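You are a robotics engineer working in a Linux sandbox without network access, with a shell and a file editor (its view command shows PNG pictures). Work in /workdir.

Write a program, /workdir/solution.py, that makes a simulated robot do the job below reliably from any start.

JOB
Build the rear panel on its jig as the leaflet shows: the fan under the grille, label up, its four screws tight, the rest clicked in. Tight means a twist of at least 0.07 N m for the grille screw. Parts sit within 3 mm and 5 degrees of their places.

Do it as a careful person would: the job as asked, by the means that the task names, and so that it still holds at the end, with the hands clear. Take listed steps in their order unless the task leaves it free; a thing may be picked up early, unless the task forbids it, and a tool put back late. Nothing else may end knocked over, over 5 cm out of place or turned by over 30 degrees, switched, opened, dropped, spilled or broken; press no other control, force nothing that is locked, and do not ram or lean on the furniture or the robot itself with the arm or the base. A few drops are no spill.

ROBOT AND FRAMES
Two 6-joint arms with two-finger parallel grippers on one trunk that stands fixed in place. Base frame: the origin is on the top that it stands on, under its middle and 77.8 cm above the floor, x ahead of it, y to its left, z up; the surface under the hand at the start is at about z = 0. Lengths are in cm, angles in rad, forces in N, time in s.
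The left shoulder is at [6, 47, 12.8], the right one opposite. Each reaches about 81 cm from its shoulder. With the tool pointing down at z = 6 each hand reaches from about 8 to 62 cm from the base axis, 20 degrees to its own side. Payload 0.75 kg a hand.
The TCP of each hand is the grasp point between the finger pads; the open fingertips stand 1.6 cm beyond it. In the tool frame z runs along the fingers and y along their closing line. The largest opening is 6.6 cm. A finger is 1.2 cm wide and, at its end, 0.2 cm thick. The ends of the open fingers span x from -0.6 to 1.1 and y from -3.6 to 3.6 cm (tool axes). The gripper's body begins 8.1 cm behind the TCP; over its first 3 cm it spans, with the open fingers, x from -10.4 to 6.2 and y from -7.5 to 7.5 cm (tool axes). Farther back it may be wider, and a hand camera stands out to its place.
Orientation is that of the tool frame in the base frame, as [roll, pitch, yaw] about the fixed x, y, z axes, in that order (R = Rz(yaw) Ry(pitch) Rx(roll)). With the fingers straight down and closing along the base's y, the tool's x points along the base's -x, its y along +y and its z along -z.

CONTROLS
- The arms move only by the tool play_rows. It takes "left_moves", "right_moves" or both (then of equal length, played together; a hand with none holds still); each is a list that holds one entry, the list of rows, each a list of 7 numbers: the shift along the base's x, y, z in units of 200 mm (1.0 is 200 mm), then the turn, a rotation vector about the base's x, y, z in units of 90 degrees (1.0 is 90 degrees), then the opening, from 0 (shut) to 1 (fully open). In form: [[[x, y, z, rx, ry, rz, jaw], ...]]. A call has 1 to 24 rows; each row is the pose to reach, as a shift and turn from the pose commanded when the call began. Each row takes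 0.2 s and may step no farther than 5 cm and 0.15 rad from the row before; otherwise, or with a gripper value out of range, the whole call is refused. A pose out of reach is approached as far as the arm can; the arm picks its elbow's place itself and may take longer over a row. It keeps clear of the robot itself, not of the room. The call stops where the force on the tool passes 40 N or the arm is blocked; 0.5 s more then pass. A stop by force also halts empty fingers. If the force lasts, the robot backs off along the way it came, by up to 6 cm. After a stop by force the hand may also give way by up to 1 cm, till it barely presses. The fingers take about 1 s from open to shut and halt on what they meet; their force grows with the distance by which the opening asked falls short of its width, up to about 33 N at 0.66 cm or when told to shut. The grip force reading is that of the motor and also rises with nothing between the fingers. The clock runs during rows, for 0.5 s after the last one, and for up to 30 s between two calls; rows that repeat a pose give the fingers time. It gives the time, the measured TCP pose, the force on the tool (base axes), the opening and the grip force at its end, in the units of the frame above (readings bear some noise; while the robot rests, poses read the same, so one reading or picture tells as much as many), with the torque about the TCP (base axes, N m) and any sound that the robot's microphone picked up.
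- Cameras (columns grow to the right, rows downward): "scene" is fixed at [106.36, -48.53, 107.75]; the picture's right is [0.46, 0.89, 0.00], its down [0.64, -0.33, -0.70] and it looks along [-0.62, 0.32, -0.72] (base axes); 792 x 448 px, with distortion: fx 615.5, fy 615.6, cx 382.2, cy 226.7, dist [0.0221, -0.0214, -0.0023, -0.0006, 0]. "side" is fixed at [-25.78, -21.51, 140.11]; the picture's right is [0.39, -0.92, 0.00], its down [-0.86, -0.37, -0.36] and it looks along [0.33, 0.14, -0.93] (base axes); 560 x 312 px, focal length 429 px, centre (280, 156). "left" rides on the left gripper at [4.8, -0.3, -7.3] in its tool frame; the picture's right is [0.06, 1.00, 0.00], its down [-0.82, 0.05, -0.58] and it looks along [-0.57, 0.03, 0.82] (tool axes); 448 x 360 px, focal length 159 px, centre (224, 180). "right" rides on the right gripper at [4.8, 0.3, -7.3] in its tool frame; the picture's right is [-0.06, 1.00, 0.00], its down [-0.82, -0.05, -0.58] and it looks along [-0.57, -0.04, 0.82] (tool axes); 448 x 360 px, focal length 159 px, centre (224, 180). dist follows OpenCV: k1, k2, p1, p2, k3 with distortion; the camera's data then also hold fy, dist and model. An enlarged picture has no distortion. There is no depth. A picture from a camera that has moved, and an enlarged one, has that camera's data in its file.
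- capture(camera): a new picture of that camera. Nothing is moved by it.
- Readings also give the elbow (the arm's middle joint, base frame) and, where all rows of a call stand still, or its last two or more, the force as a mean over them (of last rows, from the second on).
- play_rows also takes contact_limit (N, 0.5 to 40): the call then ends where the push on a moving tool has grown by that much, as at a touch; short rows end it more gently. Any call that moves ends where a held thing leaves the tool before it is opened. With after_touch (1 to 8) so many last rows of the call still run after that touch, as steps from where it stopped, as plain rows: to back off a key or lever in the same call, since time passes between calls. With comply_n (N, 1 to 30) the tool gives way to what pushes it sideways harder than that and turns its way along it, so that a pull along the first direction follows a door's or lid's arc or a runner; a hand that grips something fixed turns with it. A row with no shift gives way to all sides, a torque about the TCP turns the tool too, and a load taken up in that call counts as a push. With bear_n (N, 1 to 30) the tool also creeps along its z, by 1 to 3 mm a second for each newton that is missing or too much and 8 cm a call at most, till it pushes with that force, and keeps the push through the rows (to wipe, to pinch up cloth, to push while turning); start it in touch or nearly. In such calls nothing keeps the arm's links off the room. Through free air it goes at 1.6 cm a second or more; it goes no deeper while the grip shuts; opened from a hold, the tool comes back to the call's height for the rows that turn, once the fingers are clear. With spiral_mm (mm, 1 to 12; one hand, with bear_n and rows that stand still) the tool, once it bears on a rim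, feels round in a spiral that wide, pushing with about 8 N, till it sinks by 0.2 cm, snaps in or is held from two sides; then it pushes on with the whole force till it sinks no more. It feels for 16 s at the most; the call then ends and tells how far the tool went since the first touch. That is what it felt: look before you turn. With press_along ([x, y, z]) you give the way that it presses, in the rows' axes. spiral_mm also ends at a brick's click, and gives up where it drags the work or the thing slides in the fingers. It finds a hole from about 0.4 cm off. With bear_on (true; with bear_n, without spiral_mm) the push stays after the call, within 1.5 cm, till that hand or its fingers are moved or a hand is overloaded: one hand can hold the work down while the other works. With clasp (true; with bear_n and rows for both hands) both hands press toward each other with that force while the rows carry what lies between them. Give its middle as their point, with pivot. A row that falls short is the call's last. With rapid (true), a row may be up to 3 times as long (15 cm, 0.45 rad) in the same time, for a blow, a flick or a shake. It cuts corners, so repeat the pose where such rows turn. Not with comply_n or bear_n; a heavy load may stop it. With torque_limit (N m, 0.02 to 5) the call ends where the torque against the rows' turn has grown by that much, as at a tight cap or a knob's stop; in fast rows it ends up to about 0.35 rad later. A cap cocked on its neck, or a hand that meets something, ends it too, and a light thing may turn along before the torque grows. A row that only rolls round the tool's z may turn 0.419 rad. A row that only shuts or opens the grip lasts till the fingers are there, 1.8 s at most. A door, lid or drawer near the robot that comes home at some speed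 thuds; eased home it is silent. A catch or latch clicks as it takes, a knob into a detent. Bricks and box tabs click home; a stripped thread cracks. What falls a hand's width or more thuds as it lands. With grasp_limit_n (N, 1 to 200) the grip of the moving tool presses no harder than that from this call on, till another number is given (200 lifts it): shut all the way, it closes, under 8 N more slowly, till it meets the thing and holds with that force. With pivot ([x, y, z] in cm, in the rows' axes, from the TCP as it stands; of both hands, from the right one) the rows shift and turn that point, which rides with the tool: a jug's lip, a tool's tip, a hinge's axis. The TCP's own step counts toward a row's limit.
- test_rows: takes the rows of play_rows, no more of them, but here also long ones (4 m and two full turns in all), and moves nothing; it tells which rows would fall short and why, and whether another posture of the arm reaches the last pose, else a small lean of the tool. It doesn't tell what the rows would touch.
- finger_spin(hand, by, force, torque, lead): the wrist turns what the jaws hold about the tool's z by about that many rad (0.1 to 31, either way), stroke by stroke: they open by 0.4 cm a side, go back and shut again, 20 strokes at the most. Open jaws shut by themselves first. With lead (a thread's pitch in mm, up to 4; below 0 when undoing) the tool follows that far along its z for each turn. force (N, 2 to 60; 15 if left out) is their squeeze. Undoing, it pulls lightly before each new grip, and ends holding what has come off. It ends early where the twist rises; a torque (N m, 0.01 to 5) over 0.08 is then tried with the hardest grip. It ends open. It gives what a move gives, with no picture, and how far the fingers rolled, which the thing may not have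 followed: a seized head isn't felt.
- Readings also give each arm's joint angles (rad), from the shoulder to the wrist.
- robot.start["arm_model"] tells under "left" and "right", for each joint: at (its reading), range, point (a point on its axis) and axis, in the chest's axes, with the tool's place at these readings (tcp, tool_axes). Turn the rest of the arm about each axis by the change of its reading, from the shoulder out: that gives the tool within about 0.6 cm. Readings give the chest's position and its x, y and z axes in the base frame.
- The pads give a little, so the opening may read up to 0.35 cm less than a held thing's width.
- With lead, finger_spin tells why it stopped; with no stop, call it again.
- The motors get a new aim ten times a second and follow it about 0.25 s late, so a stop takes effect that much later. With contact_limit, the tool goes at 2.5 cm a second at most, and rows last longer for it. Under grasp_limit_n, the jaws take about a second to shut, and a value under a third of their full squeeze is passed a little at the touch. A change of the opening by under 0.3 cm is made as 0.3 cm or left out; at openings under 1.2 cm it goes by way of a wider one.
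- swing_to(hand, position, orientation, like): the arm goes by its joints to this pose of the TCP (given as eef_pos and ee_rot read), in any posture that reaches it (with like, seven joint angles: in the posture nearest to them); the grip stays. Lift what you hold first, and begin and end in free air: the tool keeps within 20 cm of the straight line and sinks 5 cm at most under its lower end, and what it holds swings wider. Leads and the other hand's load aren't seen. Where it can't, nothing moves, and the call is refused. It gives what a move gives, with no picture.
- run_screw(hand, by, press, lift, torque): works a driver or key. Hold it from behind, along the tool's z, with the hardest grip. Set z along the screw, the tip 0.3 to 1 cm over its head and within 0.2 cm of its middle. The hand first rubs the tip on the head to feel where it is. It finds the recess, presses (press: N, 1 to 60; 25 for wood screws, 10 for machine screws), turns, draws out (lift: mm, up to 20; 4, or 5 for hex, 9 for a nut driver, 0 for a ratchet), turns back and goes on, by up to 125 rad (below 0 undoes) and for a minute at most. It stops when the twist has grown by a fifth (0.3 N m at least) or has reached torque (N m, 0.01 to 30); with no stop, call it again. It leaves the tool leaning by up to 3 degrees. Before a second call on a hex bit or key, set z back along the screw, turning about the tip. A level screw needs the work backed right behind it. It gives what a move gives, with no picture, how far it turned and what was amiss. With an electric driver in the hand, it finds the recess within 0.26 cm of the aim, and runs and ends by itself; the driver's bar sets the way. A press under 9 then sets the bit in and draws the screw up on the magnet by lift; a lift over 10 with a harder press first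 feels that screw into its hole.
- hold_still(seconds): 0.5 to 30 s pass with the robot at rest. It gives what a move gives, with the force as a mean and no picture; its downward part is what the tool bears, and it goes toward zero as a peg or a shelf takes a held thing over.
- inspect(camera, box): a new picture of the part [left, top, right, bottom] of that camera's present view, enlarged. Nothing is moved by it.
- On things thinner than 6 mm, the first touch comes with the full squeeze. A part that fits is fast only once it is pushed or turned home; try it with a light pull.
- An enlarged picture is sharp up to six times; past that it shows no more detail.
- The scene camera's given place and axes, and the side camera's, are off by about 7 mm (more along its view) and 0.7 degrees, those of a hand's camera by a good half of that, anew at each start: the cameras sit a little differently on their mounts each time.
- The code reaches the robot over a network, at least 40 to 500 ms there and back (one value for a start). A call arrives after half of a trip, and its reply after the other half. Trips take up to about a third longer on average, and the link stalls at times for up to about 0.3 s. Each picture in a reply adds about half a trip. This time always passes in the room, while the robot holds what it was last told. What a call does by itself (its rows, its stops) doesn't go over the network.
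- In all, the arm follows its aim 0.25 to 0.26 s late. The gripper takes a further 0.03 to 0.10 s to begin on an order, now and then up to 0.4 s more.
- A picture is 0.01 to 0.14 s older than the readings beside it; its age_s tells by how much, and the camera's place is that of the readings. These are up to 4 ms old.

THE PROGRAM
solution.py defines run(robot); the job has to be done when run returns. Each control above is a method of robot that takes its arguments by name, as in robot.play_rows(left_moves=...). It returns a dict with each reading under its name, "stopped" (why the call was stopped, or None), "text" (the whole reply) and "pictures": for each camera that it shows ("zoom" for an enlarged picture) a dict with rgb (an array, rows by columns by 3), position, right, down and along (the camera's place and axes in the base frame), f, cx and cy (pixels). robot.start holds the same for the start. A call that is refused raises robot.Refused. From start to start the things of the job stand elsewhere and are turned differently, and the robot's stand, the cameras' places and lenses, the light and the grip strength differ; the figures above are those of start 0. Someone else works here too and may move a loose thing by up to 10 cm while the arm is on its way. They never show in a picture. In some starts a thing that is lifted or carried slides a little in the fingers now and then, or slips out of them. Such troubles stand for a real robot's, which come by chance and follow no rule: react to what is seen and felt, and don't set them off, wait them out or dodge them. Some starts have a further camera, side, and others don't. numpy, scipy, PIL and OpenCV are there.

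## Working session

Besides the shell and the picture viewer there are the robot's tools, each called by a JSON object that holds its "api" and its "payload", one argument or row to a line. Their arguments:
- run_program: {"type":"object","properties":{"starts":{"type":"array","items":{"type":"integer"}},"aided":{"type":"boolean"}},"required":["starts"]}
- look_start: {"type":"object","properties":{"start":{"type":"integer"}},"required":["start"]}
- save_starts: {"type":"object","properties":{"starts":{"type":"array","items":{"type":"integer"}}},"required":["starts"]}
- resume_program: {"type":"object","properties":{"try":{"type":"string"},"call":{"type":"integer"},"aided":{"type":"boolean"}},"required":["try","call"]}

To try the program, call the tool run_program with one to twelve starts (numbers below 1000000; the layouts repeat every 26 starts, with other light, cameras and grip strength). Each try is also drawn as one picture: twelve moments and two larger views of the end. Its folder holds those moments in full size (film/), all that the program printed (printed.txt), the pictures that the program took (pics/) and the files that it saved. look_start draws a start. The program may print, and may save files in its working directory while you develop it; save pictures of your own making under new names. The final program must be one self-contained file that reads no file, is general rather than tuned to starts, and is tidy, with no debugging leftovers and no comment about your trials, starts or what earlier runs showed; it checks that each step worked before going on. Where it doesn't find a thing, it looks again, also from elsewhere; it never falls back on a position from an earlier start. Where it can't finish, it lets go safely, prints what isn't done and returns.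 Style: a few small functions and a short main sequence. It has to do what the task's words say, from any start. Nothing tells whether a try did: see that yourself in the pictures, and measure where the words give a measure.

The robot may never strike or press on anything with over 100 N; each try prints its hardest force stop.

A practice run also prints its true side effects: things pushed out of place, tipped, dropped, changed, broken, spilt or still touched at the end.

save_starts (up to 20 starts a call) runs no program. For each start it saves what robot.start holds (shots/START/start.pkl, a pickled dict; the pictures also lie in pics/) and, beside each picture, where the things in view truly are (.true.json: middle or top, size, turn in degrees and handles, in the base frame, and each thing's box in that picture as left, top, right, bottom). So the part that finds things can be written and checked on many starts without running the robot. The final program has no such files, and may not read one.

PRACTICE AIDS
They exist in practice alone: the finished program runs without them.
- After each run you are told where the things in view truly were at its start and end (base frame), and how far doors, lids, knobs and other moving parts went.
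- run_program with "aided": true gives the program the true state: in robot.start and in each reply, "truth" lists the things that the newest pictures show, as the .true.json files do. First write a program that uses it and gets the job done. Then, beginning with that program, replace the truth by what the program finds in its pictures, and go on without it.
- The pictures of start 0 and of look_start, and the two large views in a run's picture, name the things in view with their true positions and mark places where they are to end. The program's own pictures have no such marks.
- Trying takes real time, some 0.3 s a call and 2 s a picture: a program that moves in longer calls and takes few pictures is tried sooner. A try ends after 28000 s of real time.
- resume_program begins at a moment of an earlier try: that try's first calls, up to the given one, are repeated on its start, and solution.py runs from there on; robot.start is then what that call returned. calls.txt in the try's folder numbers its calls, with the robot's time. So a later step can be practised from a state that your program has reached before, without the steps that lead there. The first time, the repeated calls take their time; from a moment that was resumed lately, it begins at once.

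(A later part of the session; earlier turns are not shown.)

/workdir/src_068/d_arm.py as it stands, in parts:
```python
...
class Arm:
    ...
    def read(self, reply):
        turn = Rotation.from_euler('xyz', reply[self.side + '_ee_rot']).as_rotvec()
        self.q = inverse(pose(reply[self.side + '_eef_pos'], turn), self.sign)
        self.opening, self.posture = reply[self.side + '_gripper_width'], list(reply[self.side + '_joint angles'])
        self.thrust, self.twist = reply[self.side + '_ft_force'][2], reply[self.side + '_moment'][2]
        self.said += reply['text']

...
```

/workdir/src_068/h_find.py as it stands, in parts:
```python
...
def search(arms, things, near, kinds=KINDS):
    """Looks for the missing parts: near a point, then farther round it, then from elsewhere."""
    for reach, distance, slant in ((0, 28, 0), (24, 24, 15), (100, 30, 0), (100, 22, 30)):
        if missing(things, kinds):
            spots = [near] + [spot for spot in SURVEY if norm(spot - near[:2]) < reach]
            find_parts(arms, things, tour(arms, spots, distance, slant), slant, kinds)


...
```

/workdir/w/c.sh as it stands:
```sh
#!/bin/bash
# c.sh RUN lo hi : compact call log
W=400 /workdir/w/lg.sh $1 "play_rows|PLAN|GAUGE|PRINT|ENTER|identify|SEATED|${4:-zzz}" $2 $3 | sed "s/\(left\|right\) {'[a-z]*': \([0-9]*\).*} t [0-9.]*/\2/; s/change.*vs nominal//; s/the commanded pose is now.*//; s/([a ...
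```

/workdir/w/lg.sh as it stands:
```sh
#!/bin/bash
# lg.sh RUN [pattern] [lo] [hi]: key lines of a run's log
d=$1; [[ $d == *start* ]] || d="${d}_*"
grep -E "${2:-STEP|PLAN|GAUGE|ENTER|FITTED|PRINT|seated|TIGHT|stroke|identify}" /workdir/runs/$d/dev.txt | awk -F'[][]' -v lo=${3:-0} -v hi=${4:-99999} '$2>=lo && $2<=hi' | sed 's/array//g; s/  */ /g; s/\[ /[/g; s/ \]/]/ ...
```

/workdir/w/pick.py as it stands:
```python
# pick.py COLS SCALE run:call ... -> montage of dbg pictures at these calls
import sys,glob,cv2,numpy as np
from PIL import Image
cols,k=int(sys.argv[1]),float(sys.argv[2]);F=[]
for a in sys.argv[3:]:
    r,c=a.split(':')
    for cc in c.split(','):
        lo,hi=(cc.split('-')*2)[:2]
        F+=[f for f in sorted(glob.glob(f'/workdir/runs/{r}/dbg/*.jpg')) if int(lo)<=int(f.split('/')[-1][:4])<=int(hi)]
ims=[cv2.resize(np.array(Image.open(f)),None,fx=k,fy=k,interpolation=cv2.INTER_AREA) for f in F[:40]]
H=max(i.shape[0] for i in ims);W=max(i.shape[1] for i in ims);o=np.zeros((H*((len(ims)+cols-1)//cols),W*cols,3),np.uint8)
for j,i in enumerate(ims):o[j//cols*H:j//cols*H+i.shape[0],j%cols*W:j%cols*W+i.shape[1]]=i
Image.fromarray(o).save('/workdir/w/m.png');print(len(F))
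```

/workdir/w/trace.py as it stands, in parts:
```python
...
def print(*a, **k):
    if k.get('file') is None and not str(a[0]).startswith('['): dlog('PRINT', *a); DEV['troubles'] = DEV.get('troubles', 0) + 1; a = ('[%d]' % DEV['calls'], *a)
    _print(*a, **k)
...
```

```bash
cd /workdir && for a in "14 330 343" "18 288 302" "21 305 321" "19 505 519"; do set -- $a; echo == $1; w/c.sh 068_start$1 $2 $3 | cut -c1-150; W=170 w/lg.sh 068_start$1 "identify" $3 $(($3+12)); done; python w/pick.py 4 .7 068_start13:182 068_start16:170 068_start14:334 068_start18:290-302 068_start21:305-321 068_start22:1075,1104
```

```text
== 14
[330] 4 [28.47,11.28,7.31] F [6.0,13.3,-2.0] w 1.98 0.1 
[331] SEATED screw [-0.05 -0.04 -0.08 0.35 -0.95 -0.02] ([28.3,13.5,3.8],-104.0,0)
[331] PLAN screw right from [27.5 -19.6 0.4] to [10.6 7.7 0.2] z 0.26 final False lean 15 15 w 0.85 3.6 s
[332] 24 [17.56,-19.35,10.56] F [-2.6,-6.4,-1.1] w 1.98 0.0 
[333] 5 [26.65,-19.57,4.71] F [-4.2,-5.8,0.8] w 1.98 0.2 
[335] 3 [26.77,-19.85,3.08] F [-0.5,0.6,3.5] w 1.98 0.0 
[336] 3 [26.73,-19.79,2.93] F [-2.5,-2.8,2.0] w 1.98 0.0 
[337] 3 [26.84,-19.66,3.44] F [1.0,2.9,-3.5] w 1.98 0.0 
[338] 3 [26.79,-19.77,3.06] F [-0.5,-3.8,2.0] w 1.98 0.0 
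[339] 4 [27.17,-19.65,1.88] F [-1.0,-0.6,3.2] w 1.98 0.0 
[340] 3 [27.12,-19.7,1.57] F [-2.0,-4.4,4.5] w 1.98 0.1 
[341] 3 [27.07,-19.62,1.58] F [2.4,3.5,-1.4] w 0.0 25.7 
[342] 3 [27.07,-19.61,1.59] F [1.9,-0.7,-3.2] w 1.91 0.0 
[343] 4 [26.35,-19.37,4.69] F [0.4,-0.9,-5.9] w 1.91 0.0 
[343] PRINT fit screw 3: the screw is not where it was
[355] identify 0.83 ('screw', ([23.57, -25.06, 0.38]), ([0.1 , 0.96, 0.26])) area 2029
== 18
[288] 4 [18.47,-12.99,2.27] F [0.5,1.7,3.2] w 2.52 0.2 
[289] 3 [18.6,-12.9,2.38] F [1.7,6.8,-3.2] w 2.52 0.0 
[290] 3 [18.46,-13.06,2.38] F [-0.3,-1.1,-1.2] w 2.52 0.0 
[291] 3 [18.52,-12.86,2.38] F [1.2,3.0,0.2] w 2.52 0.1 
[292] 3 [18.53,-12.87,2.38] F [2.0,3.8,-0.6] w 2.52 0.0 
[293] 3 [18.53,-12.89,2.37] F [1.2,4.6,-1.2] w 2.52 0.0 
[294] 3 [18.48,-13.02,2.11] F [-0.9,-4.2,8.0] w 2.52 0.1 
[295] 3 [18.4,-13.14,2.07] F [-0.5,-0.4,-0.9] w 1.36 32.6 
[296] 4 [18.38,-13.32,4.94] F [0.5,0.6,-6.0] w 1.36 32.6 
[297] GAUGE screw  [0.01 -0.04 0.04 1.54 2.25 -0.63] w 1.36 depth 9.59
[298] 24 [17.23,-13.25,4.86] F [2.1,8.4,-2.3] w 1.36 32.8 
[299] 24 [16.2,-13.13,4.93] F [2.5,7.2,-2.6] w 1.36 33.8 
[300] 12 [15.83,-13.04,5.04] F [4.0,7.5,-2.7] w 1.36 33.5 
[301] 4 [15.74,-12.75,2.58] F [-0.1,0.6,2.2] w 0.0 24.2 stop 4 : the held thing left the tool; 
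[302] PRINT fit screw 2: the screw is not where it was
[306] identify 0.78 ('screw', ([16.2 , -11.72, 0.38]), ([-0.97, 0. , 0.26])) area 2026
== 21
[306] 6 [45.66,-11.52,2.85] F [-10.3,-15.4,1.9] w 1.99 0.1 
[307] 3 [45.6,-11.39,3.17] F [-7.4,-11.8,-1.3] w 1.99 0.0 
[308] 3 [45.54,-11.45,2.82] F [-3.8,-5.2,-0.3] w 1.99 0.0 
[309] 3 [45.49,-11.42,3.01] F [5.2,8.5,0.1] w 1.99 0.2 
[310] 4 [45.8,-12.42,1.82] F [11.1,18.8,-1.3] w 1.99 0.1 
[311] 3 [45.83,-12.45,1.85] F [2.9,3.1,-2.6] w 1.99 0.0 
[312] 3 [46.06,-12.25,2.19] F [2.5,2.9,-3.3] w 1.99 0.0 
[313] 3 [45.95,-12.37,2.02] F [-2.5,-3.6,-1.7] w 1.99 0.1 
[314] 3 [45.9,-12.43,2.04] F [10.6,16.3,-3.6] w 1.99 0.0 
[315] 3 [45.94,-12.45,2.1] F [3.6,4.0,-4.0] w 1.99 0.1 
[316] 3 [45.9,-12.4,2.26] F [-5.3,-7.8,-0.7] w 1.99 0.1 
[317] 3 [45.95,-12.34,2.39] F [8.3,11.4,-3.5] w 1.99 0.1 
[318] 3 [45.89,-12.42,2.16] F [2.6,3.4,2.1] w 1.99 0.1 
[319] 3 [45.91,-12.43,2.18] F [2.4,4.7,-1.2] w 0.0 25.7 
[320] 3 [45.91,-12.44,2.19] F [2.5,4.6,-0.5] w 1.9 0.0 
[321] 4 [45.07,-10.47,4.43] F [-10.4,-16.7,0.7] w 1.9 0.0 
[321] PRINT fit screw 2: the screw is not where it was
[329] identify 0.80 ('screw', ([46.43, -16.89, 0.38]), ([0.06, 0.96, 0.26])) area 2353
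== 19
[505] 3 [40.12,-6.29,4.05] F [-5.8,7.2,-2.1] w 1.54 0.1 
[506] 3 [40.08,-6.32,4.01] F [-1.4,2.9,0.2] w 1.54 0.1 
[507] 3 [40.08,-6.17,3.84] F [5.5,-6.4,0.9] w 1.54 0.1 
[508] 5 [39.96,-6.99,2.5] F [-7.3,9.6,1.6] w 1.54 0.1 
[509] 3 [39.96,-7.15,2.6] F [0.5,0.5,-0.9] w 1.54 0.0 
[510] 3 [40.08,-7.05,2.55] F [-1.0,1.7,-0.5] w 1.54 0.1 
[511] 3 [40.02,-6.95,2.51] F [-1.2,1.1,0.5] w 0.26 33.2 
[512] 4 [40.01,-6.96,5.36] F [1.2,-2.6,-4.3] w 0.26 33.0 
[513] GAUGE screw  [-0.1 -0. 0.02 0.02 -6.84 -0.05] w 0.26 depth 9.86
[514] 24 [24.01,5.5,21.02] F [-5.4,11.1,-5.2] w 0.26 33.3 
[515] 21 [14.03,6.97,4.99] F [-2.0,14.0,-0.3] w 0.26 33.3 
[516] 4 [13.99,7.02,2.61] F [0.7,-3.0,3.4] w 0.26 33.1 
[517] 3 [14.02,7.04,2.34] F [0.3,-4.5,7.3] w 0.26 32.9 
[518] 3 [14.02,7.05,2.34] F [-0.1,2.4,-2.0] w 1.45 0.0 
[519] 4 [14.02,5.19,4.53] F [-1.8,15.5,0.1] w 1.45 0.0 
[519] PRINT fit screw 2: the screw is not where it was
[523] identify 0.84 ('screw', ([14.06, 7.9 , 0.38]), ([0.1 , 0.96, 0.26])) area 2124
7
```

View /workdir/w/m.png

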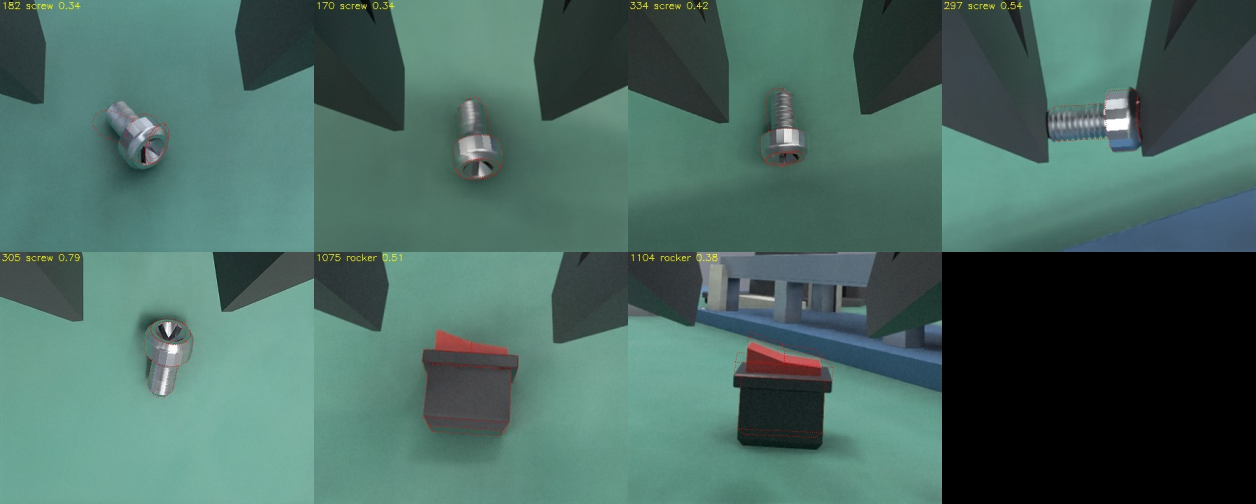

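```bash
cd /workdir && cat > w/t22.py <<'E'
"""true turn of each screw beyond six turns, and the entry statistics"""
import sys, glob, re, numpy as np
ex = []
for run in sys.argv[1:]:
  for f in sorted(glob.glob('/workdir/runs/%s_start*/dev.txt' % run), key=lambda f: int(f.split('start')[1].split('/')[0])):
    L = open(f).read().split('\n'); st, fin, n, tw = {}, {}, {}, {}; cur = []
    for l in L:
        m = re.search(r'STROKE (\d+) (\S+)', l)
        if m: cur.append((int(m[1]), float(m[2])))
        m = re.search(r'(FITTED|SEATED) screw .*\(\[(\S+), (\S+), (\S+)\], (\S+), (\S+)\)', l)
        if m:
            k = (round(float(m[2])), round(float(m[3])))
            if m[1] == 'FITTED': st[k] = float(m[5])
            elif float(m[4]) < 3.5: fin[k] = float(m[5]); n[k] = n.get(k, 0) + sum(a > 10 for a, _ in cur); tw[k] = cur[-1][1] if cur else tw.get(k); cur = []
    row = [((st[k] - fin[k]) % 360, n[k], tw[k]) for k in st if k in fin]; ex += [r[0] for r in row]
    print(f.split('/')[3], ' '.join('%3d(%d,%.2f)' % r for r in row))
print(np.percentile(ex, [0, 5, 25, 50, 75, 95, 100]))
E
python w/t22.py 067 068
```

```text
067_start0  82(3,0.10)  44(2,0.20)  76(3,0.18)  26(2,0.17)
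067_start1  78(3,0.13)  88(2,0.13)  84(3,0.18)  88(3,0.17)
067_start2 108(4,0.16)  58(3,0.08)  76(3,0.18)  86(3,0.17)
067_start3 
067_start4  72(3,0.13) 321(4,0.14)  52(3,0.16)  75(3,0.11)
067_start5  25(2,0.17)  67(2,0.16)  74(3,0.15)  68(4,0.20)
067_start6 
067_start7  77(3,0.09)  86(3,0.10)  69(3,0.08) 123(3,0.19)
067_start8  92(3,0.07)  56(2,0.22)  46(2,0.18)  73(3,0.09)
067_start9  76(3,0.20)  68(4,0.17)  95(4,0.18)  64(3,0.14)
067_start10  64(3,0.09)  49(3,0.16)  32(3,0.13)  55(3,0.14)
067_start11 
068_start12  48(3,0.15)  75(6,0.12)  82(3,0.11)  68(2,0.16)
068_start13  57(3,0.13)  64(3,0.16)  89(4,0.15)  76(3,0.11)
068_start14  78(3,0.08)  53(3,0.12)  95(4,0.08)  69(7,0.18)
068_start15  67(2,0.15)  60(3,0.13)  66(2,0.16)  72(3,0.08)
068_start16  71(3,0.16)  84(3,0.09)  75(3,0.17)  94(4,0.13)
068_start17  99(3,0.14)  61(3,0.18)  78(3,0.14)  61(2,0.17)
068_start18  83(10,0.22)  59(3,0.12)  88(2,0.14)  71(3,0.17)
068_start19 
068_start20 119(3,0.07)  47(3,0.09)  66(2,0.19)  67(3,0.17)
068_start21 126(3,0.14)  75(3,0.10)  89(5,0.16)  30(3,0.13)
068_start22  82(3,0.07)  52(3,0.08) 112(13,0.15)  72(3,0.10)
068_start23  51(3,0.15)  79(4,0.13)  96(3,0.15)  56(3,0.14)
[ 25.    43.4   60.75  72.5   84.   112.35 321.  ]
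```

```bash
cd /workdir && cat > w/t23.py <<'E'
import sys, glob, re, numpy as np
R = []; free = []
for run in sys.argv[1:]:
  for f in sorted(glob.glob('/workdir/runs/%s_start*/dev.txt' % run), key=lambda f: int(f.split('start')[1].split('/')[0])):
    L = open(f).read().split('\n'); st = {}; cur = []
    for l in L:
        m = re.search(r'\[(\d+)\] STROKE (\d+) (\S+) turned (\S+) w (\S+) M (\S+) Fz (\S+)', l)
        if m: cur.append((int(m[2]), float(m[3]), float(m[4]), float(m[7]), int(m[1])))
        m = re.search(r'(FITTED|SEATED) screw .*\(\[(\S+), (\S+), (\S+)\], (\S+), (\S+)\)', l)
        if m:
            k = (round(float(m[2])), round(float(m[3])))
            if m[1] == 'FITTED': st[k] = float(m[5])
            elif float(m[4]) < 3.5 and k in st and cur:
                i = next((i for i, c in enumerate(cur) if c[0] > 10), len(cur))
                free += [c[1] for c in cur[:i - 1]]
                R.append(((st[k] - float(m[5])) % 360, f.split('/')[3], cur[-1][4], cur[i - 1][1], [c[1] for c in cur[i::2]], [c[1] for c in cur[i + 1::2]], np.mean([c[1] for c in cur[:i]]))); cur = []
print('free', np.mean(free), np.std(free))
for r in sorted(R)[:14] + sorted(R)[40:46] + sorted(R)[-10:]: print(*r[:-1], '%.2f' % r[-1])
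E
python w/t23.py 067 068
```

```text
free 0.05566532258064516 0.04950929457273139
25.0 067_start5 552 0.03 [0.16, 0.19] [0.15, 0.17] 0.03
26.0 067_start0 892 0.1 [0.25, 0.18] [0.18, 0.17] 0.07
30.0 068_start21 1108 0.01 [0.18, 0.28, 0.23] [0.15, 0.11, 0.13] 0.05
32.0 067_start10 915 0.01 [0.1, 0.18, 0.2] [0.1, 0.08, 0.13] -0.01
44.0 067_start0 714 0.04 [0.17, 0.17] [0.13, 0.2] 0.04
46.0 067_start8 858 0.02 [0.15, 0.32] [0.16, 0.18] 0.06
47.0 068_start20 601 0.01 [0.18, 0.23, 0.19] [0.12, 0.11, 0.09] 0.04
48.0 068_start12 549 -0.01 [0.19, 0.23, 0.11] [0.14, 0.15, 0.15] 0.00
49.0 067_start10 815 0.08 [0.17, 0.16, 0.13] [0.09, 0.11, 0.16] 0.06
51.0 068_start23 506 0.02 [0.17, 0.24, 0.24] [0.1, 0.19, 0.15] 0.04
52.0 067_start4 856 0.03 [0.1, 0.25, 0.25] [0.13, 0.13, 0.16] 0.03
52.0 068_start22 706 0.0 [0.15, 0.09, 0.11] [0.14, 0.1, 0.08] 0.02
53.0 068_start14 700 0.03 [0.12, 0.16, 0.17] [0.16, 0.11, 0.12] 0.09
55.0 067_start10 1017 0.06 [0.1, 0.13, 0.16] [0.18, 0.09, 0.14] 0.05
72.0 068_start22 1057 0.0 [0.19, 0.24, 0.15] [0.13, 0.12, 0.1] 0.03
73.0 067_start8 977 0.03 [0.21, 0.27, 0.19] [0.12, 0.17, 0.09] 0.05
74.0 067_start5 702 -0.03 [0.13, 0.21, 0.18] [0.13, 0.08, 0.15] 0.04
75.0 067_start4 966 0.04 [0.19, 0.17, 0.22] [0.14, 0.15, 0.11] 0.05
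75.0 068_start12 708 -0.03 [0.26, 0.22, 0.2, 0.23, 0.26, 0.18] [0.12, 0.08, 0.09, 0.07, 0.12, 0.12] 0.04
75.0 068_start16 699 0.02 [0.18, 0.16, 0.15] [0.13, 0.13, 0.17] 0.06
95.0 067_start9 1222 0.01 [0.23, 0.23, 0.3, 0.16] [0.1, 0.03, 0.12, 0.18] 0.03
95.0 068_start14 812 0.02 [0.05, 0.11, 0.15, 0.17] [0.06, 0.15, 0.09, 0.08] 0.06
96.0 068_start23 716 0.05 [0.17, 0.25, 0.19] [0.11, 0.17, 0.15] 0.04
99.0 068_start17 562 0.07 [0.12, 0.2, 0.22] [0.1, 0.19, 0.14] 0.08
108.0 067_start2 526 0.0 [0.27, 0.3, 0.24, 0.27] [0.08, 0.11, 0.1, 0.16] 0.08
112.0 068_start22 951 0.15 [0.24, 0.25, 0.2, 0.13, 0.14, 0.18] [0.05, 0.07, 0.07, 0.1, 0.08, 0.15] nan
119.0 068_start20 492 0.02 [0.05, 0.23, 0.18] [0.1, 0.15, 0.07] 0.01
123.0 067_start7 706 0.05 [0.23, 0.15, 0.24] [0.09, 0.13, 0.19] 0.08
126.0 068_start21 769 0.07 [0.22, 0.21, 0.22] [0.1, 0.15, 0.14] 0.09
321.0 067_start4 768 0.0 [0.11, 0.19, 0.11, 0.15] [0.08, 0.1, 0.06, 0.14] 0.07
numpy/_core/fromnumeric.py:3860: RuntimeWarning: Mean of empty slice.
  return _methods._mean(a, axis=axis, dtype=dtype,
numpy/_core/_methods.py:144: RuntimeWarning: invalid value encountered in scalar divide
  ret = ret.dtype.type(ret / rcount)
```

```bash
cd /workdir && W=150 w/lg.sh 067_start4 "STEP|SEATED|STROKE|FITTED screw|PRINT" 330 970; echo; W=150 w/lg.sh 068_start22 "STEP|SEATED|STROKE|PRINT" 820 955;  W=150 w/lg.sh 068_start18 "STEP|SEATED|STROKE|PRINT" 430 700
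```

```text
[354] SEATED screw [0.03 0.03 -0.11 -0.62 0.24 -0.] ([23.3, 8.5, 3.8], 67.0, 0)
[354] FITTED screw [22.94 8.67 3.85] ([23.3, 8.5, 3.8], 67.0, 0)
[354] STEP fit screw 2
[390] SEATED screw [-0.02 0.04 -0.04 0.09 -0.22 0.04] ([28.3, 3.5, 3.8], 55.0, 0)
[390] FITTED screw [28. 3.73 3.85] ([28.3, 3.5, 3.8], 55.0, 0)
[390] STEP fit screw 3
[464] SEATED screw [-0.06 0.01 -0.1 0.03 -0.35 -0.03] ([28.3, 8.5, 3.8], -134.0, 0)
[464] FITTED screw [27.94 8.72 3.85] ([28.3, 8.5, 3.8], -134.0, 0)
[464] STEP fit screw 4
[542] SEATED screw [-0.02 -0.03 -0.02 0.25 -0.33 -0.01] ([23.3, 3.5, 3.8], -39.0, 0)
[542] FITTED screw [23. 3.67 3.85] ([23.3, 3.5, 3.8], -39.0, 0)
[542] STEP tighten screw 1
[544] SEATED screw [0.07 0.04 0.06 -1.3 0.17 0.04] ([23.3, 8.5, 3.8], 67.0, 0)
[563] STROKE 3 0.08 turned 5.29 w 0.78 M 0.08 Fz -0.1
[569] STROKE 3 0.06 turned 10.58 w 0.78 M 0.06 Fz -0.6
[583] STROKE 3 0.06 turned 15.87 w 0.78 M 0.06 Fz 4.0
[594] STROKE 3 0.06 turned 21.16 w 0.78 M 0.06 Fz 0.8
[599] STROKE 3 0.01 turned 26.45 w 0.78 M 0.01 Fz -0.3
[604] STROKE 3 0.02 turned 31.74 w 0.78 M 0.02 Fz 0.6
[609] STROKE 3 0.04 turned 37.03 w 0.78 M 0.04 Fz 1.9
[619] STROKE 26 0.15 turned 38.13 w 0.78 M 0.15 Fz 23.2
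[633] STROKE 3 0.14 turned 38.93 w 0.75 M 0.14 Fz 0.0
[640] STROKE 26 0.19 turned 40.02 w 0.78 M 0.19 Fz 16.0
[650] STROKE 3 0.14 turned 40.81 w 0.78 M 0.14 Fz 0.5
[657] STROKE 26 0.17 turned 41.90 w 0.78 M 0.17 Fz 23.0
[663] STROKE 3 0.13 turned 42.70 w 0.78 M 0.13 Fz 4.9
[665] SEATED screw [0.07 0. -0.04 -0.75 0.87 -0.09] ([23.3, 8.5, 3.4], -5.0, 0)
[665] STEP tighten screw 2
[667] SEATED screw [0.08 0.04 -0. 0.79 -0.83 0.06] ([28.3, 3.5, 3.8], 55.0, 0)
[678] STROKE 3 0.06 turned 5.29 w 0.78 M 0.06 Fz 8.0
[683] STROKE 3 0.12 turned 10.57 w 0.78 M 0.12 Fz 4.5
[688] STROKE 3 0.09 turned 15.86 w 0.78 M 0.09 Fz 4.8
[694] STROKE 3 0.10 turned 21.15 w 0.78 M 0.1 Fz 7.6
[705] STROKE 3 0.06 turned 26.44 w 0.78 M 0.06 Fz 9.7
[711] STROKE 3 0.05 turned 31.73 w 0.78 M 0.05 Fz 8.2
[720] STROKE 3 0.00 turned 37.02 w 0.78 M 0.0 Fz 8.9
[725] STROKE 26 0.11 turned 38.11 w 0.78 M 0.11 Fz 18.6
[730] STROKE 3 0.08 turned 38.91 w 0.78 M 0.08 Fz -0.3
[736] STROKE 26 0.19 turned 40.00 w 0.78 M 0.19 Fz 17.5
[741] STROKE 3 0.10 turned 40.80 w 0.78 M 0.1 Fz 0.1
[750] STROKE 26 0.11 turned 41.89 w 0.78 M 0.11 Fz 22.2
[755] STROKE 3 0.06 turned 42.68 w 0.75 M 0.06 Fz 0.5
[761] STROKE 26 0.15 turned 43.78 w 0.78 M 0.15 Fz 19.1
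[768] STROKE 3 0.14 turned 44.57 w 0.78 M 0.14 Fz -0.6
[770] SEATED screw [0.02 -0.03 -0.01 0.32 1.08 0.03] ([28.3, 3.5, 3.4], 94.0, 0)
[770] STEP tighten screw 3
[775] SEATED screw [0.02 -0.06 -0.04 -1.9 -0.18 -0.01] ([28.3, 8.5, 3.8], -135.0, 0)
[787] STROKE 3 0.06 turned 5.29 w 0.78 M 0.06 Fz 1.2
[791] STROKE 3 0.11 turned 10.57 w 0.78 M 0.11 Fz 2.1
[797] STROKE 3 0.00 turned 15.86 w 0.78 M 0.0 Fz 2.2
[801] STROKE 3 0.01 turned 21.15 w 0.78 M 0.01 Fz 1.0
[805] STROKE 3 0.00 turned 26.44 w 0.78 M 0.0 Fz 4.2
[811] STROKE 3 0.00 turned 31.73 w 0.78 M 0.0 Fz 3.2
[815] STROKE 3 0.03 turned 37.02 w 0.78 M 0.03 Fz 0.7
[822] STROKE 26 0.10 turned 38.10 w 0.75 M 0.1 Fz 21.4
[829] STROKE 3 0.13 turned 38.89 w 0.75 M 0.13 Fz -2.3
[835] STROKE 26 0.25 turned 39.97 w 0.75 M 0.25 Fz 18.8
[844] STROKE 3 0.13 turned 40.76 w 0.75 M 0.13 Fz 1.4
[850] STROKE 26 0.25 turned 41.84 w 0.75 M 0.25 Fz 13.5
[856] STROKE 3 0.16 turned 42.62 w 0.78 M 0.16 Fz 1.2
[858] SEATED screw [0. -0.02 -0.01 0.61 -0.66 0.01] ([28.3, 8.5, 3.4], 174.0, 0)
[858] STEP tighten screw 4
[863] SEATED screw [0.03 0.03 0.04 -0.6 0.68 -0.09] ([23.3, 3.5, 3.8], -39.0, 0)
[877] STROKE 3 0.08 turned 5.29 w 0.78 M 0.08 Fz 2.7
[884] STROKE 3 0.08 turned 10.57 w 0.78 M 0.08 Fz 0.8
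[895] STROKE 3 0.07 turned 15.86 w 0.78 M 0.07 Fz -1.9
[909] STROKE 3 0.02 turned 21.15 w 0.78 M 0.02 Fz 5.6
[914] STROKE 3 0.01 turned 26.44 w 0.78 M 0.01 Fz 3.4
[928] STROKE 3 0.05 turned 31.73 w 0.78 M 0.05 Fz 0.2
[932] STROKE 3 0.04 turned 37.02 w 0.78 M 0.04 Fz 3.5
[937] STROKE 26 0.19 turned 38.10 w 0.78 M 0.19 Fz 20.0
[944] STROKE 3 0.14 turned 38.89 w 0.75 M 0.14 Fz 2.4
[950] STROKE 26 0.17 turned 39.97 w 0.78 M 0.17 Fz 26.7
[956] STROKE 3 0.15 turned 40.76 w 0.78 M 0.15 Fz 1.2
[961] STROKE 26 0.22 turned 41.84 w 0.78 M 0.22 Fz 20.2
[966] STROKE 3 0.11 turned 42.64 w 0.75 M 0.11 Fz 0.4
[968] SEATED screw [0.04 -0.02 -0.06 0.02 0.11 -0.01] ([23.3, 3.5, 3.4], -114.0, 0)
[968] STEP fit rocker 1

[820] STROKE 3 0.04 turned 44.49 w 0.75 M 0.04 Fz -2.0
[827] STROKE 26 0.15 turned 45.58 w 0.77 M 0.15 Fz 12.9
[833] STROKE 3 0.11 turned 46.36 w 0.74 M 0.11 Fz 0.2
[840] STROKE 26 0.17 turned 47.45 w 0.74 M 0.17 Fz 15.9
[847] STROKE 3 0.06 turned 48.23 w 0.74 M 0.06 Fz -0.4
[854] STROKE 26 0.22 turned 49.32 w 0.74 M 0.22 Fz 14.2
[860] STROKE 3 0.10 turned 50.11 w 0.74 M 0.1 Fz 0.3
[862] SEATED screw [-0.01 0.01 0.03 -0.31 0.04 0.01] ([28.3, 8.5, 3.4], 153.0, 0)
[864] SEATED screw [0.01 -0. -0.1 -1.14 -0.49 -0.01] ([28.3, 8.5, 3.4], 153.0, 0)
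[877] STROKE 26 0.24 turned 51.19 w 0.75 M 0.24 Fz 12.9
[884] STROKE 3 0.05 turned 51.98 w 0.74 M 0.05 Fz 1.6
[890] STROKE 26 0.25 turned 53.06 w 0.74 M 0.25 Fz 13.9
[896] STROKE 3 0.07 turned 53.85 w 0.74 M 0.07 Fz 0.4
[902] STROKE 26 0.20 turned 54.93 w 0.74 M 0.2 Fz 14.9
[909] STROKE 3 0.07 turned 55.73 w 0.74 M 0.07 Fz 0.8
[916] STROKE 26 0.13 turned 56.82 w 0.78 M 0.13 Fz 16.6
[923] STROKE 3 0.10 turned 57.61 w 0.78 M 0.1 Fz 0.4
[929] STROKE 26 0.14 turned 58.70 w 0.76 M 0.14 Fz 15.0
[938] STROKE 3 0.08 turned 59.49 w 0.74 M 0.08 Fz -0.7
[944] STROKE 26 0.18 turned 60.57 w 0.79 M 0.18 Fz 12.6
[951] STROKE 3 0.15 turned 61.36 w 0.74 M 0.15 Fz -2.9
[953] SEATED screw [-0.01 -0. 0.03 0.4 -0.67 -0.03] ([28.3, 8.5, 3.4], 118.0, 0)
[953] STEP tighten screw 4
[955] SEATED screw [-0.01 -0.03 0.12 0.1 -0.54 -0.05] ([23.3, 3.5, 3.8], -89.0, 0)
[437] SEATED screw [0.01 -0.02 -0.1 -0.84 -1.6 -0.01] ([23.3, 3.5, 3.8], -31.0, 0)
[437] STEP tighten screw 1
[439] SEATED screw [0.07 0.07 -0.02 -2.12 0.61 -0.02] ([23.3, 8.5, 3.8], -57.0, 0)
[449] STROKE 3 0.00 turned 5.29 w 0.8 M 0.0 Fz -5.3
[455] STROKE 3 0.04 turned 10.58 w 0.8 M 0.04 Fz -0.3
[470] STROKE 3 0.04 turned 15.87 w 0.8 M 0.04 Fz -3.5
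[476] STROKE 3 0.02 turned 21.16 w 0.72 M 0.02 Fz -4.4
[482] STROKE 3 0.04 turned 26.45 w 0.8 M 0.04 Fz -2.6
[497] STROKE 3 0.04 turned 31.74 w 0.8 M 0.04 Fz 0.0
[507] STROKE 3 0.00 turned 37.03 w 0.76 M 0.0 Fz 0.3
[521] STROKE 26 0.22 turned 38.11 w 0.8 M 0.22 Fz 15.3
[536] STROKE 3 0.10 turned 38.90 w 0.72 M 0.1 Fz -1.5
[551] STROKE 26 0.17 turned 39.98 w 0.8 M 0.17 Fz 21.8
[558] STROKE 3 0.09 turned 40.77 w 0.72 M 0.09 Fz -5.8
[569] STROKE 26 0.22 turned 41.86 w 0.76 M 0.22 Fz 16.3
[575] STROKE 3 0.04 turned 42.65 w 0.72 M 0.04 Fz 1.7
[585] STROKE 26 0.14 turned 43.73 w 0.76 M 0.14 Fz 23.4
[596] STROKE 3 0.07 turned 44.52 w 0.76 M 0.07 Fz -4.6
[611] STROKE 26 0.16 turned 45.60 w 0.76 M 0.16 Fz 22.9
[618] STROKE 3 0.08 turned 46.40 w 0.76 M 0.08 Fz -5.4
[629] STROKE 26 0.22 turned 47.48 w 0.76 M 0.22 Fz 17.6
[635] STROKE 3 0.10 turned 48.27 w 0.76 M 0.1 Fz -2.7
[641] STROKE 26 0.19 turned 49.35 w 0.76 M 0.19 Fz 15.2
[649] STROKE 3 0.10 turned 50.13 w 0.76 M 0.1 Fz -0.5
[651] SEATED screw [0.1 0.09 -0.02 -1.24 2.87 -0.04] ([23.3, 8.5, 3.4], -116.0, 0)
[654] SEATED screw [0.09 0.06 -0.07 -1.27 2.13 0.01] ([23.3, 8.5, 3.4], -116.0, 0)
[670] STROKE 26 0.18 turned 51.22 w 0.8 M 0.18 Fz 18.8
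[677] STROKE 3 0.11 turned 52.00 w 0.76 M 0.11 Fz -0.8
[684] STROKE 26 0.18 turned 53.08 w 0.8 M 0.18 Fz 25.1
[694] STROKE 3 0.06 turned 53.87 w 0.8 M 0.06 Fz 1.0
```

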